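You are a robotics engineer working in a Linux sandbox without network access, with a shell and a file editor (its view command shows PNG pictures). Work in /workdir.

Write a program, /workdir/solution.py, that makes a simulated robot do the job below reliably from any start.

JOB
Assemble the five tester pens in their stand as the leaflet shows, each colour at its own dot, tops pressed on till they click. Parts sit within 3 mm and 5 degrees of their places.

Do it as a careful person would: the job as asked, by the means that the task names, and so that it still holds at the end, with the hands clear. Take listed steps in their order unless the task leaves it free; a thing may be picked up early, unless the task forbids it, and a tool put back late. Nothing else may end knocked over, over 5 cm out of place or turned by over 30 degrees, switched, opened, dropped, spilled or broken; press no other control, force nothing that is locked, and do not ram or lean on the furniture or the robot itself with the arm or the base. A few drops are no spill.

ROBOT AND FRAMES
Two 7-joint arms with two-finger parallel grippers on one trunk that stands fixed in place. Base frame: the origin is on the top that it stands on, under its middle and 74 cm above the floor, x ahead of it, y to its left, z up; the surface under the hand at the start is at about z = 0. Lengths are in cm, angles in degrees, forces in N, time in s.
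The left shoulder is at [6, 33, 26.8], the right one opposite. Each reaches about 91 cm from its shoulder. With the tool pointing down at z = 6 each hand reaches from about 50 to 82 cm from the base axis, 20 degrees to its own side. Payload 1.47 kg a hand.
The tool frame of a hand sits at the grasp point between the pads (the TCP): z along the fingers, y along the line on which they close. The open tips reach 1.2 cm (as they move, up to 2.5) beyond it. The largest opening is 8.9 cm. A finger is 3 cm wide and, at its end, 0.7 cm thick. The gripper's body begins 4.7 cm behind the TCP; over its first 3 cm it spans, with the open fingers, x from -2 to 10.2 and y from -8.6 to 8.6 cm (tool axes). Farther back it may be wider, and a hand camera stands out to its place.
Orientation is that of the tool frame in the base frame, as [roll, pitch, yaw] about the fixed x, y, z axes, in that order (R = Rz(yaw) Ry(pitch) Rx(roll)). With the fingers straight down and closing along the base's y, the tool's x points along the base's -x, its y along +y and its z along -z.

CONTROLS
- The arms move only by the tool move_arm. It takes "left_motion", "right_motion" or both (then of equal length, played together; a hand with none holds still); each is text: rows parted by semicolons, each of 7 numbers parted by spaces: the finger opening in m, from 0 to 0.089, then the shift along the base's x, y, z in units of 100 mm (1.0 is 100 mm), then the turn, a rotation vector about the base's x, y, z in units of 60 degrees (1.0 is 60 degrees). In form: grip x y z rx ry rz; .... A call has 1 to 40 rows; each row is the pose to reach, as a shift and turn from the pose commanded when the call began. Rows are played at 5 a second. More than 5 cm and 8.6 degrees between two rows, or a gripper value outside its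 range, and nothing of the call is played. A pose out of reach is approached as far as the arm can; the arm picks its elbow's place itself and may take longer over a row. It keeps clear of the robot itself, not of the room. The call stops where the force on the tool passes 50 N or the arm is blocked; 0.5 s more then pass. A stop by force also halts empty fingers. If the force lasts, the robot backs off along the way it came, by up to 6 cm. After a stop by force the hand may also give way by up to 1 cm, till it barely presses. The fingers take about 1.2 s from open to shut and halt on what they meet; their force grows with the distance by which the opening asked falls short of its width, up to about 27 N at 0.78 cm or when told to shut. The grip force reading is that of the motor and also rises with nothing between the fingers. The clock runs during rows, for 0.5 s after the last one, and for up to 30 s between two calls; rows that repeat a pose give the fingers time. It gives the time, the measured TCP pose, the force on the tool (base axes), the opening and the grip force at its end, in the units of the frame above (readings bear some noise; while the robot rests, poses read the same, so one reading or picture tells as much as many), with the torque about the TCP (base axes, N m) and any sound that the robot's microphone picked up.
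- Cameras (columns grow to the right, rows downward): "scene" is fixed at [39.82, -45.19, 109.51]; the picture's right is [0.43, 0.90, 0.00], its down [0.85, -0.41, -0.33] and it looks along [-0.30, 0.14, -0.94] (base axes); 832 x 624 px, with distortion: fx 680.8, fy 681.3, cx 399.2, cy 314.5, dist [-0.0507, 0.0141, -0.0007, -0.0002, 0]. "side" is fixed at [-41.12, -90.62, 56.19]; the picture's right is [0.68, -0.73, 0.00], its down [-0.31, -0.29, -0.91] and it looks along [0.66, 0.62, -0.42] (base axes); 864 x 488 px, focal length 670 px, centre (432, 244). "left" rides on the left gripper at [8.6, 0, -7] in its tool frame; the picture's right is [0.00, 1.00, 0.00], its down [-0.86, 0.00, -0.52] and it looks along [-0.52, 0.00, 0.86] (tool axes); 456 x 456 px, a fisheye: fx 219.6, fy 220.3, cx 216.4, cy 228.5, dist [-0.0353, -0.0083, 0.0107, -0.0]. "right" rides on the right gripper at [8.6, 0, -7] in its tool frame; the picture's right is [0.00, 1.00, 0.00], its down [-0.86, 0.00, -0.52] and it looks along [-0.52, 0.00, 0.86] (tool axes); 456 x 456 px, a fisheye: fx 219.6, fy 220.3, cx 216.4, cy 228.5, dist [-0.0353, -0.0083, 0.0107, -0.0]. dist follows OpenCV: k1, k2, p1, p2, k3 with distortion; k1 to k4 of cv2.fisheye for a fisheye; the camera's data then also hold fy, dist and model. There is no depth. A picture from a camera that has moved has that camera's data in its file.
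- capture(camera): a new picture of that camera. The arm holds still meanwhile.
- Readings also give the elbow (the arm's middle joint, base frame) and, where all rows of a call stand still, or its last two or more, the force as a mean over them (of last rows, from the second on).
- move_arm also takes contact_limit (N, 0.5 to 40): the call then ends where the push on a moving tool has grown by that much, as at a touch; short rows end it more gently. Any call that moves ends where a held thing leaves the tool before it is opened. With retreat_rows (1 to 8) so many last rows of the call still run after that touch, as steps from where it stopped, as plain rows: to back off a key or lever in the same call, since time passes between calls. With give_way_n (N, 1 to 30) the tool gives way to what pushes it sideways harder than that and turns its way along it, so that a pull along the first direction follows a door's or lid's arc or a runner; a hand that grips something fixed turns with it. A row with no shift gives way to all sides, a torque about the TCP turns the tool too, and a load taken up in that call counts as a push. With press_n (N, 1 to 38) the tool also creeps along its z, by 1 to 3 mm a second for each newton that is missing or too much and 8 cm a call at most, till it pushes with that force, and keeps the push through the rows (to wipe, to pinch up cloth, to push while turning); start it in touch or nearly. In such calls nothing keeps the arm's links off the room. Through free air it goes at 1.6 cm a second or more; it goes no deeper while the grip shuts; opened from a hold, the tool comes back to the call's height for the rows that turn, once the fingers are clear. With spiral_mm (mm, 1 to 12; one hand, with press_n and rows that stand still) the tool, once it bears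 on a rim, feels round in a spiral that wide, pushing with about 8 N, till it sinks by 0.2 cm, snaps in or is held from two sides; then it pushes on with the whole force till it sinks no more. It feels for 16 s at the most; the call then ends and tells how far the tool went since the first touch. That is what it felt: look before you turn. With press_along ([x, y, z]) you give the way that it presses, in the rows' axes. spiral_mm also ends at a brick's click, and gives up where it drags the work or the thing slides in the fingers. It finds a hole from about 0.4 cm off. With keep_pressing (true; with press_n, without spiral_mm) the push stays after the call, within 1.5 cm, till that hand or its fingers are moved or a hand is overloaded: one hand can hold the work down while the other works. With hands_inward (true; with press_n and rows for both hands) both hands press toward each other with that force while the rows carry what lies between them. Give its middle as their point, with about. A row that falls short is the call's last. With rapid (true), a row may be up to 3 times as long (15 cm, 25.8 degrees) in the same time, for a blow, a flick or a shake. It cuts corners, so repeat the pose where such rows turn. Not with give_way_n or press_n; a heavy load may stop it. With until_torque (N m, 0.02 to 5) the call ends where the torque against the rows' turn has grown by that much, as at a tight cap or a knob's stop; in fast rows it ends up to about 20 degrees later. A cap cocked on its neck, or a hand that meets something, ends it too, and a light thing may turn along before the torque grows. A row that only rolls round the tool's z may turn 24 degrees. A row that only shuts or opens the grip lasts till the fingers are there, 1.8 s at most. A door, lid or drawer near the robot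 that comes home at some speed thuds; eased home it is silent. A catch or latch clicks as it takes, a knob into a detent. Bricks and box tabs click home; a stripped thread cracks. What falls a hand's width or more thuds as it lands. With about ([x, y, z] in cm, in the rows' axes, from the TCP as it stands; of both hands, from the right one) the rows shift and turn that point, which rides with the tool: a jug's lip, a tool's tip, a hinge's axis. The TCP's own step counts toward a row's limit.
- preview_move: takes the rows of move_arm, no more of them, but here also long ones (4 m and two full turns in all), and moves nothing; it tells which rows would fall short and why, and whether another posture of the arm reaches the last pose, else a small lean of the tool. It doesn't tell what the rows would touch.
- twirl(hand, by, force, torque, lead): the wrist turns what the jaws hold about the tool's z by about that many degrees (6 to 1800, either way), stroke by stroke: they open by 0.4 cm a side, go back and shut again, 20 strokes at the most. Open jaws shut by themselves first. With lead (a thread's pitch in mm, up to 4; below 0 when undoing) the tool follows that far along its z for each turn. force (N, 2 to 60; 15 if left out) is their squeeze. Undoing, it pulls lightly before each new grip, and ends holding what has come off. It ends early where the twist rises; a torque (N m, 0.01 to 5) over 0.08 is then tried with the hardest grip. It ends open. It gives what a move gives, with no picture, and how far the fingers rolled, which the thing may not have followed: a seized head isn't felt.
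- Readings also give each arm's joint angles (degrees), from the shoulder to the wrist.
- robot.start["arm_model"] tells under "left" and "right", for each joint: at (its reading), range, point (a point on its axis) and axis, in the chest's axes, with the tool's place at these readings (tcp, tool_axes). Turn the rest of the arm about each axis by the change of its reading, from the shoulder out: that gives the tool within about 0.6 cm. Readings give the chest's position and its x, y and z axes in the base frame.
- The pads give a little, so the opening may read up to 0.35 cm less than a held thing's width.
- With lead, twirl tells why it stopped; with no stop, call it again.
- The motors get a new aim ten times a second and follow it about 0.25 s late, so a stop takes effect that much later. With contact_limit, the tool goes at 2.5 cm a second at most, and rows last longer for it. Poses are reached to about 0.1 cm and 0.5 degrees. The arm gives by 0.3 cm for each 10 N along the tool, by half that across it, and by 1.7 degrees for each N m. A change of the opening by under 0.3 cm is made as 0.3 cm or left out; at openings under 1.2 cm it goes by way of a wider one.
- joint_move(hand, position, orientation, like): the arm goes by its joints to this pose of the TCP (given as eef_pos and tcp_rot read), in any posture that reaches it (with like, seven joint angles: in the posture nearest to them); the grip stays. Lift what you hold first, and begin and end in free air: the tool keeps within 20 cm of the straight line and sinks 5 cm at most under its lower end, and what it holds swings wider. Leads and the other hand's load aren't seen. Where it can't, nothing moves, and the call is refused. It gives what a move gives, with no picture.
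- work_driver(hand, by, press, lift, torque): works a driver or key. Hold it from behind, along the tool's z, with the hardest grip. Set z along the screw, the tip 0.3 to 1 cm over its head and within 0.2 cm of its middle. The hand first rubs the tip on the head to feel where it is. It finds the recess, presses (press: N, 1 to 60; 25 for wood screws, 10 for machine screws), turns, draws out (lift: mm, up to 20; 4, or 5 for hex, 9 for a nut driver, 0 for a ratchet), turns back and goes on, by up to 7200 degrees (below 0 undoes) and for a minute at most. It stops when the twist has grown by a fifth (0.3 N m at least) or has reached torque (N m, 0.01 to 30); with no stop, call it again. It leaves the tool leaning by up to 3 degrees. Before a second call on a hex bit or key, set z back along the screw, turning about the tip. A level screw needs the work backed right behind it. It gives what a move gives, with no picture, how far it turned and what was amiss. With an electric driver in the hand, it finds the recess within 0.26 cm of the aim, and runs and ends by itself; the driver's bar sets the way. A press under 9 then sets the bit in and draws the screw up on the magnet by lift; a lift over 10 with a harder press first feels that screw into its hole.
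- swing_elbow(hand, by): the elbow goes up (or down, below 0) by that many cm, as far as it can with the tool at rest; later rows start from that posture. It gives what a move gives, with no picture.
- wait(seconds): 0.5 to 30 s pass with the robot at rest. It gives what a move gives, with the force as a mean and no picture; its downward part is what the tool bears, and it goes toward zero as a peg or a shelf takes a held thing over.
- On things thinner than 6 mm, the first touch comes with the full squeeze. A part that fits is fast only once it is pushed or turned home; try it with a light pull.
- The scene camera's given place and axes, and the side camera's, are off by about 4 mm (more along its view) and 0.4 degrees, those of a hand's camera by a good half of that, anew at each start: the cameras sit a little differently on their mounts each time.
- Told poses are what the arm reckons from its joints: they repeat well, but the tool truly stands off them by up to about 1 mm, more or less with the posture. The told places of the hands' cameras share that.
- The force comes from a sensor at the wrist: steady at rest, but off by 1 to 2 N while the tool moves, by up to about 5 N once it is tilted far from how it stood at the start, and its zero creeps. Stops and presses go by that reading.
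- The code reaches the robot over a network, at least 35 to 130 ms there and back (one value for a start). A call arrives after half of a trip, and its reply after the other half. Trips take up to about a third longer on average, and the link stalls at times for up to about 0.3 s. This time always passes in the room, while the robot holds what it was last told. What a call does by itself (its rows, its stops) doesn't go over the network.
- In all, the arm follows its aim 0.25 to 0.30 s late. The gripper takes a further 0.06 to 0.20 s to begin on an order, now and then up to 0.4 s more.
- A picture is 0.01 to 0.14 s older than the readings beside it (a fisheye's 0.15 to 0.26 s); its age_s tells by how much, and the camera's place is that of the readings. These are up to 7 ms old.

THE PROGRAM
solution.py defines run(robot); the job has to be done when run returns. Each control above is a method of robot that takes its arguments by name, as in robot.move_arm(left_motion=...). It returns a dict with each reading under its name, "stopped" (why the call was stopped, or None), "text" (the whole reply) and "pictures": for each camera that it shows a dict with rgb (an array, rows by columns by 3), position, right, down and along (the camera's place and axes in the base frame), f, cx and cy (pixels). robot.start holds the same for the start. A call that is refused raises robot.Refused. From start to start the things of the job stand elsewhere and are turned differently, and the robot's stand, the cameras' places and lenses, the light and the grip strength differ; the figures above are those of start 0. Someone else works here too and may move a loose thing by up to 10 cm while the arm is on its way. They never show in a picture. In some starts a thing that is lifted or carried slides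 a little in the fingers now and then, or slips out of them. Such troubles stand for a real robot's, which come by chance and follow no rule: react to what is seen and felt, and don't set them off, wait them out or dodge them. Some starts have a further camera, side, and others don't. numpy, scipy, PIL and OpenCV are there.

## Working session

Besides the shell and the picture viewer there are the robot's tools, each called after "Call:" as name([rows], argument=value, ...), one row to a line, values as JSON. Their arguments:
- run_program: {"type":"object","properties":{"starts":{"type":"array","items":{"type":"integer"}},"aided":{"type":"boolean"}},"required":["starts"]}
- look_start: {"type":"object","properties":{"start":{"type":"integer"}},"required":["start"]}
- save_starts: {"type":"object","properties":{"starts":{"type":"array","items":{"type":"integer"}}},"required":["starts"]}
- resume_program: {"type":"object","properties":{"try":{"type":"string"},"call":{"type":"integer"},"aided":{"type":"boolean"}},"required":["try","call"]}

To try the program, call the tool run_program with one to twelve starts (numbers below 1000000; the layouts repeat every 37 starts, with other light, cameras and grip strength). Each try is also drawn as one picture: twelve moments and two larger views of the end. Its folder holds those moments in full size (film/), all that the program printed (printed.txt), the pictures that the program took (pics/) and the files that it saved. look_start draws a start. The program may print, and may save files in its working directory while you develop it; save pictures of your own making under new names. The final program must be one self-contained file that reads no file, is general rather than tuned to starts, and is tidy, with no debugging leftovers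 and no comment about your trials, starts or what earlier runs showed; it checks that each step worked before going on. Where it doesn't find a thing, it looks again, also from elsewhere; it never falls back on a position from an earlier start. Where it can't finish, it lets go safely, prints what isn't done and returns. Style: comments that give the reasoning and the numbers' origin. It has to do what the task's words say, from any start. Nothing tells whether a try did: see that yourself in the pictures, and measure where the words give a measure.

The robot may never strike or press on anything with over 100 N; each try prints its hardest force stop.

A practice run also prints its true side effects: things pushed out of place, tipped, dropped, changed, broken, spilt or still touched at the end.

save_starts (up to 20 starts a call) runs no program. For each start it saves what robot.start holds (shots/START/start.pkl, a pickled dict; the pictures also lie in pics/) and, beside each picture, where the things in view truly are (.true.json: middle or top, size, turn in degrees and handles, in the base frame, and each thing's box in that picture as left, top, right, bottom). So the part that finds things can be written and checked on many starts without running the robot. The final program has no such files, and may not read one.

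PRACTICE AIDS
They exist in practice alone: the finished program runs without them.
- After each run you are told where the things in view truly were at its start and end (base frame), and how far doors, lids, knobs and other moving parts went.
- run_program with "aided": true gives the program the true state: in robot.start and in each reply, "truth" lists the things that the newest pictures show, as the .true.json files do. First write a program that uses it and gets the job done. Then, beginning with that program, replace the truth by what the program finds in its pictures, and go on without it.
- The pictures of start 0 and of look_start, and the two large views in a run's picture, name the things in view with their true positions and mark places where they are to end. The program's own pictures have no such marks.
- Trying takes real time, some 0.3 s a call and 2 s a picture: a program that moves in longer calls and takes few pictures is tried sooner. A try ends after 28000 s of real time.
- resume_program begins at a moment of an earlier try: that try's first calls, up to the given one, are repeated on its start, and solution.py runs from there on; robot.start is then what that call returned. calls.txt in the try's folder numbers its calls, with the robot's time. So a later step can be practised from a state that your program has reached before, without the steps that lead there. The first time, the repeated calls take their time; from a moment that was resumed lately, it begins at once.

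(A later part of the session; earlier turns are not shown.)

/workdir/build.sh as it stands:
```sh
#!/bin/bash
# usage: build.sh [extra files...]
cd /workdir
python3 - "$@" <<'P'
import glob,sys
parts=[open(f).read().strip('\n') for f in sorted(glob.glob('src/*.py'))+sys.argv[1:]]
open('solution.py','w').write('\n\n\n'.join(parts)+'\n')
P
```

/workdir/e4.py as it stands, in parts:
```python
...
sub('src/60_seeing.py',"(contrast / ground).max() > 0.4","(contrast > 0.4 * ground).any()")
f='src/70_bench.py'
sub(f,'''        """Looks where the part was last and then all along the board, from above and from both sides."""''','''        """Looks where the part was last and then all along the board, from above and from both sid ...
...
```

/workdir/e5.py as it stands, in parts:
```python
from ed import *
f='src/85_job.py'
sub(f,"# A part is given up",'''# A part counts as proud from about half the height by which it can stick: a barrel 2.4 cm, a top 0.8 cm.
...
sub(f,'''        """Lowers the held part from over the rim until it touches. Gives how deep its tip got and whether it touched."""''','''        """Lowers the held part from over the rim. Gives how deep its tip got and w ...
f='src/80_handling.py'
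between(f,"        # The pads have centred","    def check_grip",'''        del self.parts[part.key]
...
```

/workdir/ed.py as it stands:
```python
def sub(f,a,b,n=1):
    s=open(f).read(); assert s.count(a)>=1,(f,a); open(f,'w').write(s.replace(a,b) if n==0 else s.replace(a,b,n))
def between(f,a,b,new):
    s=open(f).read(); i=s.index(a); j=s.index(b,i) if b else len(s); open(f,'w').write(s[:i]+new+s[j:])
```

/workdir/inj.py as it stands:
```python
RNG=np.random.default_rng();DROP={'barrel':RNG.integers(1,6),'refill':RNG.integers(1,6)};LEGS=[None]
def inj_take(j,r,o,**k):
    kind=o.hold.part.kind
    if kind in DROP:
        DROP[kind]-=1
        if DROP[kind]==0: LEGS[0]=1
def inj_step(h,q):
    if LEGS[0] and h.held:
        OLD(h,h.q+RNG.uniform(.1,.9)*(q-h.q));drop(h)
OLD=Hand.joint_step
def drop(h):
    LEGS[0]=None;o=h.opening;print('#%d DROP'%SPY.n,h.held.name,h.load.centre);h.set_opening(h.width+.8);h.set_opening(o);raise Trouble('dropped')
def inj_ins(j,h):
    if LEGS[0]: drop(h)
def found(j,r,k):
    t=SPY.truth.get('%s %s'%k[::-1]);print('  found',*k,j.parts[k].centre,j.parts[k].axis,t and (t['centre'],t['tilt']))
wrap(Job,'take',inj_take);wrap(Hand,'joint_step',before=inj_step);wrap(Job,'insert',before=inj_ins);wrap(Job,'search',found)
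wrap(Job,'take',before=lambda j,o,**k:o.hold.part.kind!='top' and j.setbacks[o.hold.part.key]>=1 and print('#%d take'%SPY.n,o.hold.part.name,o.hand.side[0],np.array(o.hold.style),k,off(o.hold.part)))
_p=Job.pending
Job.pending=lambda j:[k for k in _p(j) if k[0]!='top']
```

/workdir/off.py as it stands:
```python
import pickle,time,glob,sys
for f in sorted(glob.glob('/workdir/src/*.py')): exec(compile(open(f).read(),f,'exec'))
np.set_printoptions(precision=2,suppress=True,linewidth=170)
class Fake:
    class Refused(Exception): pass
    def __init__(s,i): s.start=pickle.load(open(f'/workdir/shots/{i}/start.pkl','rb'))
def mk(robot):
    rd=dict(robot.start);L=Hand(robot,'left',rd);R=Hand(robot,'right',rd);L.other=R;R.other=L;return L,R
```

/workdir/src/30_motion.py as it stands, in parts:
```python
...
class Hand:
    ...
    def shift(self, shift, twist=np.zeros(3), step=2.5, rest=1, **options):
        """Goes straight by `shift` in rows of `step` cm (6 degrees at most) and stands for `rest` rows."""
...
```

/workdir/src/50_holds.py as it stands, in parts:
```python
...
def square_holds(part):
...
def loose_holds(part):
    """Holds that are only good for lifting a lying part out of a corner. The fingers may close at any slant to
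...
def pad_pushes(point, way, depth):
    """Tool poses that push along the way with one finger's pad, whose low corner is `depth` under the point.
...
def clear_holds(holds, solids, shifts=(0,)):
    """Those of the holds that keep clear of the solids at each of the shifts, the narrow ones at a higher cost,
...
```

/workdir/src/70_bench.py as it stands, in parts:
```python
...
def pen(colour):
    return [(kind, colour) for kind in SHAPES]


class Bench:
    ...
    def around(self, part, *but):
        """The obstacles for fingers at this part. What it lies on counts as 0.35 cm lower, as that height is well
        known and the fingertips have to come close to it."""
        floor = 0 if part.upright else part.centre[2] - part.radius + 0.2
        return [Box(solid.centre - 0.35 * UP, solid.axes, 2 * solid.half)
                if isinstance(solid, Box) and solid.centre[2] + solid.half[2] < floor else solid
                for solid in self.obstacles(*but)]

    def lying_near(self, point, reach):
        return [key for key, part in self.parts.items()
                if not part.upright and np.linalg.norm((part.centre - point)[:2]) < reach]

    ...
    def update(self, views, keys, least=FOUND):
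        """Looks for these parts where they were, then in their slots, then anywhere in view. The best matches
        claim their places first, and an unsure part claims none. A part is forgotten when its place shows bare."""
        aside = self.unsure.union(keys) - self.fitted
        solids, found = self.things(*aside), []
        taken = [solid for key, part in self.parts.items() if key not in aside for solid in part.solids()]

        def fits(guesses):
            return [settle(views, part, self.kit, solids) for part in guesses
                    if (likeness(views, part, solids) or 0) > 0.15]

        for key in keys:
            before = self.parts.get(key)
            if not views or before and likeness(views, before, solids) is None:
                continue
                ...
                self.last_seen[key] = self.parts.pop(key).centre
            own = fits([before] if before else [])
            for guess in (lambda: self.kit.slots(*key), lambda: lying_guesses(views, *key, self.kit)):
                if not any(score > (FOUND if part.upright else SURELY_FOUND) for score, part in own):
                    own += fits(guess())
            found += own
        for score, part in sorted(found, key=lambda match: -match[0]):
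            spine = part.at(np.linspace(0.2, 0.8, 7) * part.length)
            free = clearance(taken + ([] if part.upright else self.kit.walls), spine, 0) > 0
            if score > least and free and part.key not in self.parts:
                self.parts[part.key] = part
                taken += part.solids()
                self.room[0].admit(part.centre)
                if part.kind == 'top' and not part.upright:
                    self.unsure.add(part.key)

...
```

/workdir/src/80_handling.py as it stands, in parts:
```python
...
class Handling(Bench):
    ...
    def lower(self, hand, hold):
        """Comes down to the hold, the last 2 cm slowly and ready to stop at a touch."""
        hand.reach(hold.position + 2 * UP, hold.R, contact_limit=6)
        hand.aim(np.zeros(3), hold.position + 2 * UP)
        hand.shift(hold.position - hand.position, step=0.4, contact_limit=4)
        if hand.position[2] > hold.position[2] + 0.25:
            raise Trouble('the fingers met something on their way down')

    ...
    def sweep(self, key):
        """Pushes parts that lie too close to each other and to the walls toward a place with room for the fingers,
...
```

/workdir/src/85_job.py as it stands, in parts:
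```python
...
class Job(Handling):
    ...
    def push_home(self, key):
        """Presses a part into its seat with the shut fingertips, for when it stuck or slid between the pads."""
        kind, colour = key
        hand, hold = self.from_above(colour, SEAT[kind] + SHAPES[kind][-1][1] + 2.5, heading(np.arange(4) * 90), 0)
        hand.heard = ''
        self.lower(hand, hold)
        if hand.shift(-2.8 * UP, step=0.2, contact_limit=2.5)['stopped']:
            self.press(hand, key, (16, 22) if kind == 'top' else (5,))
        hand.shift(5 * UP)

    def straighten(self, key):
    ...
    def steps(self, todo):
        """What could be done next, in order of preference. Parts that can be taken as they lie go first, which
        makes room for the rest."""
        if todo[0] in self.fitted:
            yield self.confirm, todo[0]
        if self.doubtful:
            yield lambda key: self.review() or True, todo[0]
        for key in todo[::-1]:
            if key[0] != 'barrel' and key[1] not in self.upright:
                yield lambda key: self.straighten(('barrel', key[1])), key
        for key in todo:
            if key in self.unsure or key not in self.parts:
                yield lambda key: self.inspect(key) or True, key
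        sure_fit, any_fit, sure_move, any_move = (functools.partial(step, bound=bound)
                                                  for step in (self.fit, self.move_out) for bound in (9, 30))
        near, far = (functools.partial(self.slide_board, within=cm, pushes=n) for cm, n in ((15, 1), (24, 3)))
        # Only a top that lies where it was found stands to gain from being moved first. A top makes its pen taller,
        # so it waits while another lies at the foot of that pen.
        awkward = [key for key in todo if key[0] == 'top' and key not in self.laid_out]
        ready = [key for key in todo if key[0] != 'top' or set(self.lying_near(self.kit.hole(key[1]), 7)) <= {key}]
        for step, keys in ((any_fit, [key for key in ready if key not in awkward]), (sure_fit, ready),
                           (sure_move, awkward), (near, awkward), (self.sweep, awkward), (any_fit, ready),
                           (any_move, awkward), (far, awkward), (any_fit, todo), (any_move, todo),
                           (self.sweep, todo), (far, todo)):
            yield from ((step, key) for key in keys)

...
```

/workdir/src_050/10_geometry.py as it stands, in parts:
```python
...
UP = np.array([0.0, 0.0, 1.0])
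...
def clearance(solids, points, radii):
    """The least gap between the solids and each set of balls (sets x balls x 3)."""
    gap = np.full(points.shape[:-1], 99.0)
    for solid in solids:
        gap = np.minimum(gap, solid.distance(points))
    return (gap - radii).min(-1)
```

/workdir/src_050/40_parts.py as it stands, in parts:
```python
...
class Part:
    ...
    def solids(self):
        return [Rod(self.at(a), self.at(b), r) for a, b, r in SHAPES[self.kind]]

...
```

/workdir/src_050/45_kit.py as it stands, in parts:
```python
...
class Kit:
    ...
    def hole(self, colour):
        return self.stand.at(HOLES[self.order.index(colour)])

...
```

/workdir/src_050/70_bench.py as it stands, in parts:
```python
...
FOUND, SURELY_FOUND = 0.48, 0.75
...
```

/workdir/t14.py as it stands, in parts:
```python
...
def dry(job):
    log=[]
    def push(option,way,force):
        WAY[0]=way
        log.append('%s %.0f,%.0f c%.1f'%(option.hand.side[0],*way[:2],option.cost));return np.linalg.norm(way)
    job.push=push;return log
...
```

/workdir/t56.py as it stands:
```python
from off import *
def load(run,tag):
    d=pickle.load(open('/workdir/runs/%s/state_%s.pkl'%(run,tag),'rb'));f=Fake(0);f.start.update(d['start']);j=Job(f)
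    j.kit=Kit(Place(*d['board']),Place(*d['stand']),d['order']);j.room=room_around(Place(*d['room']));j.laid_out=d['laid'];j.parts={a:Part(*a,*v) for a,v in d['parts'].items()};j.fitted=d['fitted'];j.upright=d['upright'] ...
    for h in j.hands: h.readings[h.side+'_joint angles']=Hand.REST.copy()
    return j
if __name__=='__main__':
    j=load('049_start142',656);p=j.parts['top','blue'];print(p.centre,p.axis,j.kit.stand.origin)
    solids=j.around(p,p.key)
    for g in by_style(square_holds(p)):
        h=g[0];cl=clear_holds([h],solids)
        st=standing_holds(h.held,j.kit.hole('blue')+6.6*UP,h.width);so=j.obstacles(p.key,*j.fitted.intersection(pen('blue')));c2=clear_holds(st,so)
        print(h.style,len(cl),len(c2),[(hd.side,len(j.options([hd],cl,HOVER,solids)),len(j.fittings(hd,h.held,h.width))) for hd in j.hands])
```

View /workdir/v/a.png

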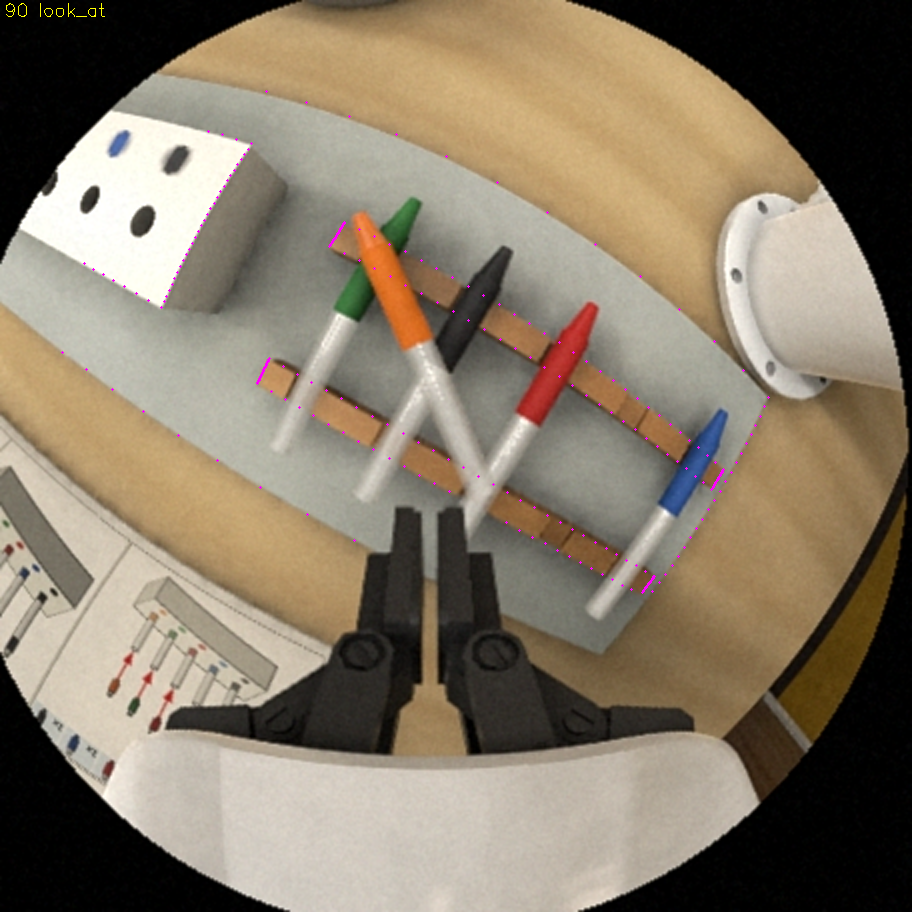

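```bash
cd /workdir; cat > t63.py <<'P'
from t56 import *
from t14 import dry
for run,tags,key in (('051_start152',(116,134,153,175,187),('barrel','green')),):
  for tag in tags:
    j=load(run,tag);p=j.parts[key];print(tag,p.centre-j.kit.board.origin,p.axis,[k[1] for k in j.fitted])
    so=j.around(p,key)
    print(len(square_holds(p)),len(clear_holds(square_holds(p),so)),len(loose_holds(p)),len(clear_holds(loose_holds(p),so)))
    log=dry(j);old=j.pushes
    def pushes(point,way,depth,solids,staying):
        a=clear_holds(pad_pushes(point,way,depth),solids);r=old(point,way,depth,solids,staying);print('  way',way,len(a),len(clear_holds(a,staying,np.outer((.33,.67,1),way))),len(r));return r
    j.pushes=pushes
    print(j.sweep(key),log)
P
OMP_NUM_THREADS=1 python3 t63.py
```

```text
116 [-0.37 12.4   0.62] [ 1.   -0.09  0.  ] ['orange']
14 0 5408 0
  way [ 6.4 -0.   0. ] 42 36 91
  way [0.  2.4 0. ] 0 0 0
  way [-6.4  0.   0. ] 22 18 284
True ['r 6,-0 c4.2']
134 [-0.37 12.4   0.62] [ 1.   -0.09  0.  ] ['orange', 'red']
14 0 5408 0
  way [ 6.4 -0.   0. ] 42 36 91
  way [0.  2.4 0. ] 0 0 0
  way [-6.4  0.   0. ] 22 18 284
True ['r 6,-0 c4.2']
153 [-0.37 12.4   0.62] [ 1.   -0.09  0.  ] ['orange', 'red', 'blue']
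14 0 5408 0
  way [ 6.4 -0.   0. ] 42 18 140
  way [0.  2.4 0. ] 0 0 0
  way [-6.4  0.   0. ] 22 9 180
True ['r 6,-0 c4.2']
175 [-0.37 12.4   0.62] [ 1.   -0.09  0.  ] ['black', 'red', 'orange', 'blue']
14 0 5408 0
  way [ 6.4 -0.   0. ] 38 3 0
  way [0.  2.4 0. ] 0 0 0
  way [-6.4  0.   0. ] 18 0 0
False []
187 [-0.36 12.38  0.62] [ 1.   -0.09  0.  ] ['black', 'red', 'orange', 'blue']
14 0 5404 0
  way [ 6.4 -0.   0. ] 38 3 0
  way [0.  2.4 0. ] 0 0 0
  way [-6.4  0.   0. ] 18 0 0
False []
```

```bash
cd /workdir; python3 - <<'P'
from ed import *
f='src/85_job.py'
between(f,"        # Only a top that lies where it was found","            yield from ((step, key)","""        # Tops lie about at the start, and other parts after a mishap; only these stand to gain from being moved first.
        # Each part makes its pen taller, so it waits while another one lies at the foot of that pen.
        awkward = [key for key in todo if key not in self.laid_out
                   and (key[0] == 'top' or self.setbacks[key] >= 1 and not self.parts[key].upright)]
        ready = [key for key in todo if set(todo).intersection(self.lying_near(self.kit.hole(key[1]), 7)) <= {key}]
        for step, keys in ((any_fit, [key for key in ready if key not in awkward]), (sure_fit, ready),
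                           (sure_move, awkward), (near, awkward), (self.sweep, awkward), (any_fit, ready),
                           (any_move, awkward), (far, awkward), (any_fit, todo), (any_move, todo), (far, todo)):
""")
f='src/80_handling.py'
sub(f,"""        self.lower(hand, hold)
        held = part.in_tool""","""        self.lower(hand, hold)
        if part.kind == 'refill' and not part.upright:
            # It is so thin that the fingertips have to touch what it lies on.
            hand.shift(-0.3 * UP, step=0.06, contact_limit=1.5)
        held = part.in_tool""")
f='src/70_bench.py'
sub(f,"""        claim their places first, and an unsure part claims none. A part is forgotten when its place shows bare.\"\"\"""",
"""        claim their places first, and an unsure part claims none; only a sure match may lie across parts of other
        colours. A part is forgotten when its place shows bare.\"\"\"""")
sub(f,"""        taken = [solid for key, part in self.parts.items() if key not in aside for solid in part.solids()]
""","""        claims = [part for key, part in self.parts.items() if key not in aside]
""")
sub(f,"""            free = clearance(taken +""","""            taken = [solid for other in claims if score < SURELY_FOUND or other.colour == part.colour
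                     for solid in other.solids()]
            free = clearance(taken +""")
sub(f,"                taken += part.solids()\n","                claims.append(part)\n")
P
sed -n '/def steps/,/def advance/p' src/85_job.py; cat ed.py
```

```text
    def steps(self, todo):
        """What could be done next, in order of preference. Parts that can be taken as they lie go first, which
        makes room for the rest."""
        if todo[0] in self.fitted:
            yield self.confirm, todo[0]
        if self.doubtful:
            yield lambda key: self.review() or True, todo[0]
        for key in todo[::-1]:
            if key[0] != 'barrel' and key[1] not in self.upright:
                yield lambda key: self.straighten(('barrel', key[1])), key
        for key in todo:
            if key in self.unsure or key not in self.parts:
                yield lambda key: self.inspect(key) or True, key
        sure_fit, any_fit, sure_move, any_move = (functools.partial(step, bound=bound)
                                                  for step in (self.fit, self.move_out) for bound in (9, 30))
        near, far = (functools.partial(self.slide_board, within=cm, pushes=n) for cm, n in ((15, 1), (24, 3)))
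        # Tops lie about at the start, and other parts after a mishap; only these stand to gain from being moved first.
        # Each part makes its pen taller, so it waits while another one lies at the foot of that pen.
        awkward = [key for key in todo if key not in self.laid_out
                   and (key[0] == 'top' or self.setbacks[key] >= 1 and not self.parts[key].upright)]
        ready = [key for key in todo if set(todo).intersection(self.lying_near(self.kit.hole(key[1]), 7)) <= {key}]
        for step, keys in ((any_fit, [key for key in ready if key not in awkward]), (sure_fit, ready),
                           (sure_move, awkward), (near, awkward), (self.sweep, awkward), (any_fit, ready),
                           (any_move, awkward), (far, awkward), (any_fit, todo), (any_move, todo), (far, todo)):
            yield from ((step, key) for key in keys)

    def advance(self, todo):
def sub(f,a,b,n=1):
    s=open(f).read(); assert s.count(a)>=1,(f,a); open(f,'w').write(s.replace(a,b) if n==0 else s.replace(a,b,n))
def between(f,a,b,new):
    s=open(f).read(); i=s.index(a); j=s.index(b,i) if b else len(s); open(f,'w').write(s[:i]+new+s[j:])
```

```bash
cd /workdir; ./build.sh dbg.py inj.py; python3 -m py_compile solution.py
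```

```text
(no output)
```

Call:
run_program(starts=[152,156,158,161,163,164], aided=true)

```text
start 152: the program ran to its end; ended at 1897 s after 1023 calls; force stops 0; side effects: none; picture: runs/052_start152/film.png
truly, at the start (base frame, cm): black pen barrel middle [31.9, 27.4, 2.7], turned -90.0 degrees; bare black refill middle [35.5, -16.4, 6.6], turned -90.0 degrees; blue pen barrel middle [31.9, 40.0, 2.7], turned -90.0 degrees; bare blue refill middle [35.5, -28.8, 6.6], turned -90.0 degrees; red pen barrel middle [31.9, 31.6, 2.7], turned -90.0 degrees; bare red refill middle [35.5, -20.4, 6.6], turned -90.0 degrees; green pen barrel middle [31.9, 23.2, 2.7], turned -90.0 degrees; bare green refill middle [35.5, -12.2, 6.6], turned -90.0 degrees; orange pen barrel middle [31.9, 35.8, 2.7], turned -90.0 degrees; bare orange refill middle [35.5, -24.7, 6.6], turned -90.0 degrees; black pen top middle [27.6, -20.5, 3.5], turned -90.0 degrees; blue pen top middle [24.8, -22.8, 1.5], turned 5.0 degrees; red pen top middle [31.2, -30.5, 1.5], turned -93.0 degrees; green pen top middle [25.4, -9.5, 1.5], turned -73.0 degrees; orange pen top middle [27.6, -16.3, 3.5], turned -90.0 degrees; pen tester stand middle [30.8, 5.5, 3.4], turned -90.0 degrees
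truly, at the end (base frame, cm): black pen barrel middle [31.6, 13.9, 7.4], turned 158.0 degrees; bare black refill middle [31.6, 13.9, 6.9], turned -55.0 degrees; blue pen barrel middle [31.7, 9.8, 7.4], turned 112.0 degrees; bare blue refill middle [31.7, 9.8, 6.9], turned -11.0 degrees; red pen barrel middle [31.7, 5.4, 7.4], turned 113.0 degrees; bare red refill middle [27.2, -19.5, 2.8], turned 91.0 degrees; green pen barrel middle [31.7, 1.3, 7.4], turned 21.0 degrees; bare green refill middle [31.6, 1.3, 6.9], turned -83.0 degrees; orange pen barrel middle [31.5, -3.1, 7.4], turned 113.0 degrees; bare orange refill middle [31.5, -3.1, 6.9], turned -82.0 degrees; black pen top middle [27.6, -20.6, 3.5], turned -92.0 degrees; blue pen top middle [24.8, -22.8, 1.5], turned 5.0 degrees; red pen top middle [31.2, -30.5, 1.5], turned -93.0 degrees; green pen top middle [25.4, -9.5, 1.5], turned -73.0 degrees; orange pen top middle [27.6, -16.4, 3.5], turned -91.0 degrees
 red [ 27.02 -19.56   2.77] [-1.   -0.05  0.  ] ([27.4, -19.6, 2.8], 90)
#427 take refill red l [15.  10.4 -1. ] c0.0/3 op 1.6 [ 0.32 -0.04  0.03] tilt 90
#427 take red refill l [15.  10.4 -1. ] {} [ 0.32 -0.04  0.03] tilt 90
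  #432 GLANCE red refill [-0.02 -0.01  0.  ] [ 0.34 -0.02  0.03] tilt 90
  #445 HELD off red refill [ 0.52 -0.03 -0.01] tilt 0
  #449 HELD off red refill [ 0.55  0.   -0.01] tilt 81
Setback: the red refill found no way in
  #509 move l [30.9, 4.95, 23.6] F [0.1, -0.8, -0.2] w 0.61 []
  #536 WRONG refill red [ 0.41 -0.09  0.03] tilt 90
#543 take refill red l [15.  10.4  1. ] c0.0/4 op 1.6 [ 0.41 -0.09  0.03] tilt 90
#543 take red refill l [15.  10.4  1. ] {} [ 0.41 -0.09  0.03] tilt 90
  #548 GLANCE red refill [ 0.09 -0.07  0.  ] [ 0.33 -0.02  0.03] tilt 90
  #562 HELD off red refill [-0.45  0.06  0.04] tilt 0
  #565 HELD off red refill [-0.46 -0.02 -0.05] tilt 47
Setback: the red refill found no way in
  #626 move l [29.09, 3.3, 23.53] F [-0.3, -0.5, -0.1] w 0.61 []
#663 take refill red l [15.  10.4 -1. ] c0.0/6 op 1.6 [ 0.33 -0.03  0.03] tilt 90
#663 take red refill l [15.  10.4 -1. ] {} [ 0.33 -0.03  0.03] tilt 90
  #667 GLANCE red refill [0.   0.02 0.  ] [ 0.33 -0.06  0.03] tilt 90
  #679 HELD off red refill [ 0.48 -0.11  0.19] tilt 0
  #683 HELD off red refill [0.51 0.05 0.05] tilt 81
Setback: the red refill found no way in
  #746 move l [30.54, 5.63, 23.58] F [-0.4, -0.3, -0.3] w 0.61 []
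  #776 WRONG refill red [ 0.36 -0.07  0.03] tilt 90
#783 take refill red l [15.  10.4  1. ] c0.0/7 op 1.6 [ 0.36 -0.07  0.03] tilt 90
#783 take red refill l [15.  10.4  1. ] {} [ 0.36 -0.07  0.03] tilt 90
  #802 HELD off red refill [-0.35  0.1   0.04] tilt 0
  #805 HELD off red refill [-0.4   0.    0.09] tilt 47
Setback: the red refill found no way in
  #867 move l [28.21, 6.01, 23.41] F [-0.5, -0.1, -0.1] w 0.61 []
#903 take refill red l [15.  10.4 -1. ] c0.0/9 op 1.6 [ 0.17 -0.05  0.03] tilt 90
#903 take red refill l [15.  10.4 -1. ] {} [ 0.17 -0.05  0.03] tilt 90
  #918 HELD off red refill [ 0.39 -0.04  0.05] tilt 0
  #922 HELD off red refill [0.4  0.03 0.03] tilt 81
Setback: the red refill found no way in
  #979 move l [30.81, 4.84, 23.46] F [-0.4, -0.3, 0.0] w 0.61 []
Setback: the fingers met something on their way down
  #1020 move l [23.81, -23.42, 3.63] F [-0.2, -0.7, 0.3] w 5.43 ['stopped in row 6 (left h
END missing [('refill', 'red'), ('top', 'black'), ('top', 'blue'), ('top', 'red'), ('top', 'green'), ('top', 'orange')] n 1023 cpu 93

start 156: the program ran to its end; ended at 825 s after 490 calls; force stops 0; side effects: none; picture: runs/052_start156/film.png
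truly, at the start (base frame, cm): black pen barrel middle [21.9, 17.4, 2.7], turned -90.0 degrees; bare black refill middle [25.5, -26.3, 6.6], turned -90.0 degrees; blue pen barrel middle [21.9, 30.0, 2.7], turned -90.0 degrees; bare blue refill middle [25.5, -38.8, 6.6], turned -90.0 degrees; red pen barrel middle [21.9, 21.6, 2.7], turned -90.0 degrees; bare red refill middle [25.5, -30.4, 6.6], turned -90.0 degrees; green pen barrel middle [21.9, 13.2, 2.7], turned -90.0 degrees; bare green refill middle [25.5, -22.1, 6.6], turned -90.0 degrees; orange pen barrel middle [21.9, 25.8, 2.7], turned -90.0 degrees; bare orange refill middle [25.5, -34.6, 6.6], turned -90.0 degrees; black pen top middle [20.7, -30.4, 1.5], turned 37.0 degrees; blue pen top middle [17.6, -34.7, 3.5], turned -90.0 degrees; red pen top middle [20.7, -48.0, 0.6], turned 118.0 degrees; green pen top middle [17.6, -22.1, 3.5], turned -90.0 degrees; orange pen top middle [14.4, -25.6, 1.5], turned -33.0 degrees; tester pen leaflet middle [47.9, -0.1, 13.3], turned -89.0 degrees
truly, at the end (base frame, cm): black pen barrel middle [21.5, 3.9, 7.4], turned 113.0 degrees; bare black refill middle [21.6, 3.9, 6.9], turned -100.0 degrees; blue pen barrel middle [21.6, -0.3, 7.4], turned 104.0 degrees; bare blue refill middle [21.6, -0.3, 6.9], turned -52.0 degrees; red pen barrel middle [21.7, -4.6, 7.4], turned 113.0 degrees; bare red refill middle [21.7, -4.6, 6.9], turned -93.0 degrees; green pen barrel middle [21.6, -8.8, 7.4], turned 112.0 degrees; bare green refill middle [21.5, -8.8, 6.9], turned -91.0 degrees; orange pen barrel middle [21.7, -12.8, 7.4], turned 121.0 degrees; bare orange refill middle [21.6, -12.8, 6.9], turned -59.0 degrees; black pen top middle [20.5, -33.4, 1.5],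 turned -173.0 degrees; blue pen top middle [17.6, -34.7, 3.5], turned -90.0 degrees; red pen top middle [20.7, -48.0, 0.6], turned 118.0 degrees; green pen top middle [17.6, -22.1, 3.5], turned -90.0 degrees; orange pen top middle [14.4, -25.6, 1.5], turned -33.0 degrees
#153 DROP black barrel [21.15 16.52 11.01]
Setback: dropped
  #155 move l [22.59, 16.72, 12.88] F [-0.4, -0.3, 0.1] w 0.35 []
Setback: the black barrel slipped from the fingers
  #156 search barrel black
  found barrel black [20.17 19.76  2.75] [0.94 0.34 0.  ] ([20.2, 19.7, 3.1], 93)
#168 take black barrel l [30.   7.3 -1. ] {} [0.01 0.01 0.35] tilt 93
  #172 GLANCE black barrel [0.04 0.07 0.  ] [-0.03 -0.06  0.35] tilt 93
  #184 HELD off black barrel [ 0.26 -0.   -0.3 ] tilt 3
  #192 feel ('barrel', 'black') 0.03* 0.03* 1.68*
#357 DROP blue refill [ 23.29 -24.08  23.68]
  #358 move l [22.55, -23.34, 29.8] F [-0.1, 0.3, -0.2] w 1.41 ['heard: thud']
Setback: dropped
  #359 move l [22.55, -23.33, 29.8] F [0.2, 0.4, -0.5] w 0.0 []
Setback: the blue refill slipped from the fingers
  #359 search refill blue
  found refill blue [ 22.86 -28.04   1.23] [ 0.04 -1.    0.  ] ([22.7, -28.3, 1.2], 90)
#411 push l [  8.5  14.  -90.   -0.1] [-0.  -6.4] f 4 c3.2 gone 6.5
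#428 push l [ 5.  24.  90.   0.1] [-0.  -6.4] f 4 c4.5 gone 6.4
#445 push l [  8.5  14.  -90.   -0.1] [-0.  -6.4] f 4 c5.2 gone 5.4
#456 take refill blue r [30.  10.2 -1. ] c2.0/7 op 1.6 [-0.15 -0.15  0.04] tilt 90
#456 take blue refill r [30.  10.2 -1. ] {} [-0.15 -0.15  0.04] tilt 90
END missing [('top', 'black'), ('top', 'blue'), ('top', 'red'), ('top', 'green'), ('top', 'orange')] n 490 cpu 52

start 158: the program ran to its end; ended at 1089 s after 625 calls; force stops 0; side effects: none; picture: runs/052_start158/film.png
truly, at the start (base frame, cm): black pen barrel middle [21.9, 27.4, 2.7], turned -90.0 degrees; bare black refill middle [25.5, -16.3, 6.6], turned -90.0 degrees; blue pen barrel middle [21.9, 40.0, 2.7], turned -90.0 degrees; bare blue refill middle [25.5, -28.8, 6.6], turned -90.0 degrees; red pen barrel middle [21.9, 31.6, 2.7], turned -90.0 degrees; bare red refill middle [25.5, -20.4, 6.6], turned -90.0 degrees; green pen barrel middle [21.9, 23.2, 2.7], turned -90.0 degrees; bare green refill middle [25.5, -12.1, 6.6], turned -90.0 degrees; orange pen barrel middle [21.9, 35.8, 2.7], turned -90.0 degrees; bare orange refill middle [25.5, -24.6, 6.6], turned -90.0 degrees; black pen top middle [17.6, -20.5, 3.5], turned -90.0 degrees; blue pen top middle [21.9, -26.0, 1.5], turned 50.0 degrees; red pen top middle [21.7, -31.5, 1.5], turned -35.0 degrees; green pen top middle [17.6, -12.1, 3.5], turned -90.0 degrees; orange pen top middle [17.6, -16.3, 3.5], turned -90.0 degrees; tester pen leaflet middle [49.4, 7.2, 13.3], turned -92.0 degrees
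truly, at the end (base frame, cm): black pen barrel middle [21.6, 13.9, 7.4], turned 111.0 degrees; bare black refill middle [21.6, 13.9, 6.9], turned -80.0 degrees; blue pen barrel middle [21.6, 9.7, 7.4], turned 116.0 degrees; bare blue refill middle [21.6, 9.7, 6.9], turned -113.0 degrees; red pen barrel middle [21.6, 5.6, 7.4], turned 119.0 degrees; bare red refill middle [19.6, -11.2, 1.2], turned 0.0 degrees; green pen barrel middle [21.6, 1.4, 7.4], turned 152.0 degrees; bare green refill middle [21.6, 1.4, 6.9], turned -67.0 degrees; orange pen barrel middle [21.6, -2.9, 7.4], turned 127.0 degrees; bare orange refill middle [21.6, -2.9, 6.9], turned -89.0 degrees; black pen top middle [17.6, -20.5, 3.5], turned -90.0 degrees; blue pen top middle [22.4, -25.6, 1.5], turned 41.0 degrees; red pen top middle [22.3, -31.6, 1.5], turned -11.0 degrees; green pen top middle [17.6, -12.1, 3.5], turned -90.0 degrees; orange pen top middle [17.6, -16.3, 3.5], turned -90.0 degrees
#89 DROP green barrel [22.19 21.8  10.85]
Setback: dropped
  #91 move l [22.96, 21.95, 12.72] F [0.0, 0.1, 0.1] w 0.23 []
Setback: the green barrel slipped from the fingers
  #96 search barrel green
  found barrel green [22.09 23.25  2.77] [1.   0.01 0.  ] ([22.2, 23.2, 2.7], 90)
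  #164 REFUSED left 
#175 take green barrel r [0.  0.1] {'loosely': True} [ 0.1  -0.05 -0.07] tilt 90
  #203 WRONG barrel green [-0.29 -0.02  0.33] tilt 90
#210 take green barrel r [40.  7.  1.] {} [-0.29 -0.02  0.33] tilt 90
  #217 GLANCE green barrel [0.21 0.31 0.  ] [-0.5  -0.33  0.33] tilt 90
  #228 HELD off green barrel [ 0.23 -0.05 -0.55] tilt 1
  #231 HELD off green barrel [ 0.32 -0.01 -0.68] tilt 47
#369 DROP red refill [ 27.03 -19.46  15.38]
Setback: dropped
  #371 move r [28.14, -19.67, 21.43] F [0.3, -0.2, 0.3] w 0.0 []
Setback: the red refill slipped from the fingers
  #371 search refill red
  found refill red [ 20.08 -16.35   1.25] [-0.05  1.    0.  ] ([19.9, -16.1, 1.2], 90)
#442 push l [  5.   24.  -90.    0.1] [-0.02  6.4 ] f 4 c5.7 gone 5.2
  #445 WRONG refill red [ 0.01 -0.58 -0.05] tilt 90
#459 push l [  5.   24.  -90.   -0.1] [-0.01  4.4 ] f 4 c7.5 gone 1.7
#481 push l [  5.   24.  -90.    0.1] [-0.01  3.9 ] f 4 c4.3 gone 1.2
Setback: the parts jammed
  #481 move l [21.35, -14.92, 12.41] F [-0.4, 0.1, 0.1] w 4.99 []
#502 push l [ 5.  24.  90.   0.1] [-0.01  3.9 ] f 4 c3.9 gone 2.4
#523 push l [ 5.  24.  90.   0.1] [-0.01  3.4 ] f 4 c3.9 gone 1.4
Setback: the parts jammed
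  #523 move l [21.44, -13.81, 12.47] F [-0.3, 0.1, -0.3] w 4.99 []
#546 push l [  5.   24.  -90.    0.1] [-0.01  3.9 ] f 4 c5.2 gone 1.3
Setback: the parts jammed
  #546 move l [21.31, -14.9, 12.42] F [-0.6, 0.2, -0.3] w 4.99 []
  #550 WRONG refill red [-0.02 -0.61 -0.05] tilt 90
#565 push l [ 5.  24.  90.   0.1] [-0.01  2.9 ] f 4 c4.5 gone 1.2
Setback: the parts jammed
  #565 move l [21.38, -13.59, 12.47] F [-0.7, 0.4, -0.1] w 5.03 []
#587 push l [  5.   24.  -90.   -0.1] [-0.01  3.9 ] f 4 c6.5 gone 1.8
#607 push l [ 5.  24.  90.   0.1] [-0.01  3.9 ] f 4 c6.9 gone 3.8
  #612 WRONG refill red [ 0.    0.71 -0.05] tilt 90
END missing [('refill', 'red'), ('top', 'black'), ('top', 'blue'), ('top', 'red'), ('top', 'green'), ('top', 'orange')] n 625 cpu 103

start 161: the program ran to its end; ended at 841 s after 488 calls; force stops 0; side effects: none; picture: runs/052_start161/film.png
truly, at the start (base frame, cm): black pen barrel middle [31.9, 27.4, 2.7], turned -90.0 degrees; bare black refill middle [35.5, -16.3, 6.6], turned -90.0 degrees; blue pen barrel middle [31.9, 40.0, 2.7], turned -90.0 degrees; bare blue refill middle [35.5, -28.8, 6.6], turned -90.0 degrees; red pen barrel middle [31.9, 31.6, 2.7], turned -90.0 degrees; bare red refill middle [35.5, -20.4, 6.6], turned -90.0 degrees; green pen barrel middle [31.9, 23.2, 2.7], turned -90.0 degrees; bare green refill middle [35.5, -12.1, 6.6], turned -90.0 degrees; orange pen barrel middle [31.9, 35.8, 2.7], turned -90.0 degrees; bare orange refill middle [35.5, -24.6, 6.6], turned -90.0 degrees; black pen top middle [32.4, -19.8, 1.5], turned 42.0 degrees; blue pen top middle [24.2, -21.5, 1.5], turned 50.0 degrees; red pen top middle [24.2, -29.6, 1.5], turned -43.0 degrees; green pen top middle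 [27.6, -12.1, 3.5], turned -90.0 degrees; orange pen top middle [24.4, -17.8, 1.5], turned 33.0 degrees; tester pen leaflet middle [57.5, 10.6, 13.3], turned -85.0 degrees
truly, at the end (base frame, cm): black pen barrel middle [31.6, 14.0, 7.4], turned 113.0 degrees; bare black refill middle [31.6, 14.0, 6.9], turned -68.0 degrees; blue pen barrel middle [31.6, 9.8, 7.4], turned 112.0 degrees; bare blue refill middle [31.7, 9.8, 6.9], turned -102.0 degrees; red pen barrel middle [31.7, 5.5, 7.4], turned 114.0 degrees; bare red refill middle [31.6, 5.5, 6.9], turned -78.0 degrees; green pen barrel middle [31.6, 1.3, 7.4], turned -39.0 degrees; bare green refill middle [30.5, -13.5, 1.2], turned 170.0 degrees; orange pen barrel middle [31.7, -2.9, 7.4], turned 156.0 degrees; bare orange refill middle [31.7, -2.9, 6.9], turned -80.0 degrees; black pen top middle [32.2, -15.3, 1.6], turned 47.0 degrees; blue pen top middle [24.2, -21.5, 1.5], turned 50.0 degrees; red pen top middle [24.2, -29.6, 1.5], turned -43.0 degrees; green pen top middle [27.6, -12.1, 3.5], turned -90.0 degrees; orange pen top middle [24.4, -17.8, 1.5], turned 33.0 degrees
#96 DROP green barrel [32.74 17.79 11.99]
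Setback: dropped
  #98 move l [33.99, 18.07, 13.97] F [-0.5, 0.6, -0.3] w 0.4 []
Setback: the green barrel slipped from the fingers
  #99 search barrel green
  found barrel green [32.91 21.24  2.19] [ 0.87 -0.48 -0.1 ] ([32.9, 21.2, 2.2], 97)
#172 take green barrel l [11.   0.1] {'loosely': True} [ 0.   -0.07  0.01] tilt 97
#202 take green barrel l [25.   7.4 -1. ] {} [ 0.01 -0.04 -0.05] tilt 90
#342 DROP green refill [ 35.27 -10.63  15.81]
  #343 move l [35.28, -10.64, 22.21] F [-0.2, 0.4, -0.4] w 1.41 ['heard: thud']
Setback: dropped
  #344 move l [35.28, -10.64, 22.21] F [-0.4, 0.2, 0.0] w 0.0 []
Setback: the green refill slipped from the fingers
  #344 search refill green
  found refill green [ 31.96 -14.01   1.23] [-0.32 -0.95  0.  ] ([31.8, -14.2, 1.2], 90)
#433 push l [ 8.5 14.  90.  10. ] [0.01 5.9 ] f 4 c2.4 gone 5.0
END missing [('refill', 'green'), ('top', 'black'), ('top', 'blue'), ('top', 'red'), ('top', 'green'), ('top', 'orange')] n 488 cpu 63

start 163: the program ran to its end; ended at 845 s after 518 calls; force stops 0; side effects: none; picture: runs/052_start163/film.png
truly, at the start (base frame, cm): black pen barrel middle [26.9, 2.4, 2.7], turned -90.0 degrees; bare black refill middle [30.5, -41.3, 6.6], turned -90.0 degrees; blue pen barrel middle [26.9, 15.0, 2.7], turned -90.0 degrees; bare blue refill middle [30.5, -53.8, 6.6], turned -90.0 degrees; red pen barrel middle [26.9, 6.6, 2.7], turned -90.0 degrees; bare red refill middle [30.5, -45.4, 6.6], turned -90.0 degrees; green pen barrel middle [26.9, -1.8, 2.7], turned -90.0 degrees; bare green refill middle [30.5, -37.1, 6.6], turned -90.0 degrees; orange pen barrel middle [26.9, 10.8, 2.7], turned -90.0 degrees; bare orange refill middle [30.5, -49.6, 6.6], turned -90.0 degrees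; black pen top middle [26.1, -46.6, 1.5], turned -24.0 degrees; blue pen top middle [25.8, -51.1, 1.5], turned -40.0 degrees; red pen top middle [30.5, -59.0, 0.6], turned 67.0 degrees; green pen top middle [22.0, -33.2, 1.5], turned 52.0 degrees; orange pen top middle [22.6, -41.3, 3.5], turned -90.0 degrees; blue letter tile middle [8.8, -88.9, 4.1], turned -90.0 degrees
truly, at the end (base frame, cm): black pen barrel middle [28.8, -10.9, 7.4], turned 164.0 degrees; bare black refill middle [28.8, -10.9, 6.9], turned -40.0 degrees; blue pen barrel middle [29.1, -15.0, 7.4], turned -108.0 degrees; bare blue refill middle [29.1, -15.0, 6.9], turned -30.0 degrees; red pen barrel middle [29.4, -19.3, 7.4], turned -122.0 degrees; bare red refill middle [29.5, -19.4, 6.9], turned -132.0 degrees; green pen barrel middle [29.7, -23.4, 7.4], turned -146.0 degrees; bare green refill middle [32.3, -33.1, 1.2], turned 139.0 degrees; orange pen barrel middle [29.9, -27.6, 7.4], turned -153.0 degrees; bare orange refill middle [29.9, -27.6, 6.9], turned 74.0 degrees; black pen top middle [31.4, -46.6, 1.5], turned -19.0 degrees; blue pen top middle [31.8, -51.6, 1.5], turned -34.0 degrees; red pen top middle [30.5, -59.0, 0.6], turned 67.0 degrees; green pen top middle [22.7, -33.6, 1.5], turned -164.0 degrees; orange pen top middle [26.9, -41.3, 3.5], turned -100.0 degrees
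#153 DROP black barrel [25.6   0.68 11.07]
Setback: dropped
  #155 move l [27.02, 0.96, 12.92] F [0.0, 0.3, -0.3] w 0.37 []
Setback: the black barrel slipped from the fingers
  #156 search barrel black
  found barrel black [25.77 -0.06  2.71] [0.9  0.43 0.  ] ([26.0, 0.0, 3.1], 90)
  #162 WRONG barrel black [0.24 0.08 0.39] tilt 90
#170 take black barrel l [30.   7.3 -1. ] {} [0.24 0.08 0.39] tilt 90
  #176 GLANCE black barrel [0.05 0.02 0.  ] [0.19 0.06 0.39] tilt 90
  #185 HELD off black barrel [ 0.04  0.03 -0.33] tilt 0
#316 DROP green refill [ 29.03 -27.96  20.73]
  #317 move r [29.43, -26.75, 26.76] F [-1.0, 0.4, 0.1] w 1.41 ['heard: thud']
Setback: dropped
  #318 move r [29.43, -26.75, 26.75] F [-1.1, 0.4, 0.1] w 0.0 []
Setback: the green refill slipped from the fingers
  #318 search refill green
  found refill green [ 28.26 -34.48   1.19] [-0.58 -0.82  0.  ] ([28.5, -34.1, 1.2], 90)
  #324 WRONG refill green [0.21 0.32 0.01] tilt 90
#399 push r [ 5.  24.  90.  -0.1] [-0.   2.4] f 4 c8.7 gone 2.5
#426 push r [  5.  24. -90.  25.] [4.6 0. ] f 15 c3.0 gone 4.3
  #460 review stand [ 28.65 -19.36   5.85] 3.9 board [ 29.64 -19.25   0.89] 4.0
#498 push r [  5.5   0.   90.  -40. ] [-3.89 -0.27] f 4 c9.8 gone 3.9
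END missing [('refill', 'green'), ('top', 'black'), ('top', 'blue'), ('top', 'red'), ('top', 'green'), ('top', 'orange')] n 518 cpu 69

start 164: the program ran to its end; ended at 1284 s after 738 calls; force stops 0; side effects: none; picture: runs/052_start164/film.png
truly, at the start (base frame, cm): black pen barrel middle [21.9, 27.4, 2.7], turned -90.0 degrees; bare black refill middle [25.5, -16.3, 6.6], turned -90.0 degrees; blue pen barrel middle [21.9, 40.0, 2.7], turned -90.0 degrees; bare blue refill middle [25.5, -28.8, 6.6], turned -90.0 degrees; red pen barrel middle [21.9, 31.6, 2.7], turned -90.0 degrees; bare red refill middle [25.5, -20.4, 6.6], turned -90.0 degrees; green pen barrel middle [21.9, 23.2, 2.7], turned -90.0 degrees; bare green refill middle [25.5, -12.1, 6.6], turned -90.0 degrees; orange pen barrel middle [21.9, 35.8, 2.7], turned -90.0 degrees; bare orange refill middle [25.5, -24.6, 6.6], turned -90.0 degrees; black pen top middle [17.6, -20.5, 3.5], turned -90.0 degrees; blue pen top middle [14.5, -25.1, 1.5], turned 3.0 degrees; red pen top middle [20.3, -31.4, 1.5], turned -56.0 degrees; green pen top middle [17.6, -12.1, 3.5], turned -90.0 degrees; orange pen top middle [17.6, -16.3, 3.5], turned -90.0 degrees; tester pen leaflet middle [45.8, 6.0, 13.3], turned -84.0 degrees
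truly, at the end (base frame, cm): black pen barrel middle [24.4, 14.0, 7.4], turned 118.0 degrees; bare black refill middle [24.4, 14.0, 6.9], turned -73.0 degrees; blue pen barrel middle [24.6, 9.8, 7.4], turned 117.0 degrees; bare blue refill middle [24.7, 9.8, 6.9], turned 102.0 degrees; red pen barrel middle [25.0, 5.5, 7.4], turned 116.0 degrees; bare red refill middle [25.0, 5.5, 6.9], turned 122.0 degrees; green pen barrel middle [25.3, 1.5, 7.4], turned -153.0 degrees; bare green refill middle [25.3, 1.5, 6.9], turned -74.0 degrees; orange pen barrel middle [25.7, -2.8, 7.4], turned 124.0 degrees; bare orange refill middle [25.8, -2.8, 6.9], turned -25.0 degrees; black pen top middle [23.3, -20.7, 3.5], turned -85.0 degrees; blue pen top middle [19.3, -25.7, 1.5], turned -172.0 degrees; red pen top middle [31.3, -44.6, 0.6], turned 136.0 degrees; green pen top middle [22.5, -12.3, 3.5], turned -73.0 degrees; orange pen top middle [22.9, -16.5, 3.5], turned -85.0 degrees
#92 DROP green barrel [22.34 22.11 10.77]
Setback: dropped
  #94 move l [23.08, 22.21, 12.66] F [-0.2, 0.1, 0.1] w 0.26 []
Setback: the green barrel slipped from the fingers
  #101 search barrel green
  found barrel green [21.95 23.12  2.72] [ 1.   -0.01  0.  ] ([22.0, 23.1, 2.7], 90)
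#186 take green barrel r [0.  0.1] {'loosely': True} [ 0.06 -0.05 -0.02] tilt 90
  #209 WRONG barrel green [ 0.11 -0.11  0.32] tilt 89
#217 take green barrel r [40.  7.  1.] {} [ 0.11 -0.11  0.32] tilt 89
  #222 GLANCE green barrel [-0.15  0.23  0.  ] [ 0.27 -0.33  0.32] tilt 89
  #235 HELD off green barrel [ 0.09  0.02 -0.62] tilt 1
  #240 HELD off green barrel [ 0.09  0.01 -0.55] tilt 47
#375 DROP red refill [ 26.71 -19.29  14.9 ]
Setback: dropped
  #377 move r [26.97, -18.25, 21.01] F [0.6, -0.5, -0.1] w 0.0 []
Setback: the red refill slipped from the fingers
  #377 search refill red
  found refill red [ 20.56 -21.12   1.2 ] [-0.16 -0.99  0.  ] ([20.5, -21.3, 1.2], 90)
#451 push r [  5.   24.  -90.    0.1] [-0.  -6.4] f 4 c4.1 gone 2.4
#476 push r [ 5.  24.  90.   0.1] [-0.  -6.4] f 4 c4.7 gone 2.0
  #481 REFUSED right 
#502 push r [ 5.  24.  90.   0.1] [-0.  -2.9] f 4 c4.4 gone 2.8
  #505 WRONG refill red [-0.04 -0.09  0.5 ] tilt 82
#523 push l [  8.5  14.  -90.   -0.1] [-0.  -6.4] f 4 c2.7 gone 2.8
  #526 WRONG refill red [0.09 0.35 0.6 ] tilt 81
  #532 PROPPED refill red [ 20.31 -28.35   1.2 ] [ 20.29 -28.31   1.9 ] [ 0.11  0.31 -0.1 ] tilt 81
#539 push l [  8.5  14.  -90.   -0.1] [-0.  -2.4] f 4 c2.6 gone 2.4
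  #544 WRONG refill red [0.08 0.14 0.6 ] tilt 81
  #550 PROPPED refill red [ 20.32 -28.14   1.2 ] [ 20.32 -28.14   1.88] [ 0.08  0.14 -0.08] tilt 81
#556 push l [ 8.5 14.  90.   0.1] [-0.  -5.9] f 4 c3.1 gone 5.9
#576 push l [  5.  24.  90. -10.] [ 4.6 -0. ] f 15 c1.4 gone 4.2
  #614 review stand [23.27  5.57  5.91] 3.4 board [24.23  5.63  0.9 ] 3.5
#640 push l [ 5.  24.  90.  -0.1] [ 0.27 -4.39] f 4 c4.4 gone 2.4
#659 push l [  5.  24.  90. -10.] [2.63 0.16] f 15 c3.6 gone 2.3
  #693 review stand [24.27  5.57  5.91] 4.7 board [25.26  5.67  0.9 ] 4.9
#708 take refill red r [30.  10.2 -1. ] c0.0/9 op 1.6 [ 0.02 -0.11  0.07] tilt 90
#708 take red refill r [30.  10.2 -1. ] {} [ 0.02 -0.11  0.07] tilt 90
END missing [('top', 'black'), ('top', 'blue'), ('top', 'red'), ('top', 'green'), ('top', 'orange')] n 738 cpu 151
```

```bash
cd /workdir; grep -n "^#4[5-9][0-9]\|^  #4[5-9][0-9]" runs/052_start152/all.txt | grep "feel insert" | cut -c1-120 | head -8; grep -h "not where it was" runs/0[234]*/printed.txt runs/05*/printed.txt | sort | uniq -c
```

```text
      6 Setback: the blue top is not where it was
      1 Setback: the orange top is not where it was
      4 Setback: the red top is not where it was
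```

```bash
cd /workdir; grep "shift feel" runs/052_start152/all.txt | awk '{print}' | sed -n '10,16p' | cut -c1-150;  grep -B1 -A0 "stopped" runs/052_start152/all.txt | grep "#4[5-9][0-9]" | head -8 | cut -c1-150; grep -l "not where it was" runs/0[234]*/printed.txt runs/05*/printed.txt | tr '\n' ' '
```

```text
  #452 move l [30.01, 4.12, 23.55] F [-0.2, -1.0, 0.3] w 0.61 [] reach fit [93.1, 11.7, -9.9, 123.6, -52.7, 101.4, -37.0]
  #453 move l [30.08, 4.09, 15.34] F [-0.2, -0.7, 1.8] w 0.61 ['stopped in row 23 (left hand): the force on the tool changed by as much as was asked; 
  #457 move l [29.71, 3.9, 23.57] F [0.1, -0.7, -0.1] w 0.61 [] aim feel [91.2, 11.9, -7.4, 123.1, -52.6, 102.0, -36.7]
  #458 move l [29.78, 3.94, 15.34] F [-0.2, -0.9, 1.2] w 0.61 ['stopped in row 23 (left hand): the force on the tool changed by as much as was asked; 
  #460 move l [30.32, 4.42, 23.57] F [-0.2, -0.8, 0.1] w 0.61 [] aim feel [88.5, 11.0, -5.6, 124.1, -53.4, 101.5, -36.6]
  #461 move l [30.35, 4.43, 19.78] F [-0.2, -0.9, 0.2] w 0.61 ['stopped in row 12 (left hand): the force on the tool changed by as much as was asked; 
  #463 move l [29.59, 4.25, 23.62] F [-0.2, -0.8, 0.0] w 0.61 [] aim feel [88.0, 11.1, -4.0, 123.9, -52.7, 102.4, -36.2]
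  #464 move l [29.56, 4.21, 15.91] F [-0.7, 0.1, 1.2] w 0.61 ['stopped in row 21 (left hand): the force on the tool changed by as much as was asked; t
runs/038_start12/printed.txt runs/038_start7/printed.txt runs/045_start144/printed.txt runs/047_start131/printed.txt runs/047_start136/printed.txt runs/047_start141/printed.txt 
```

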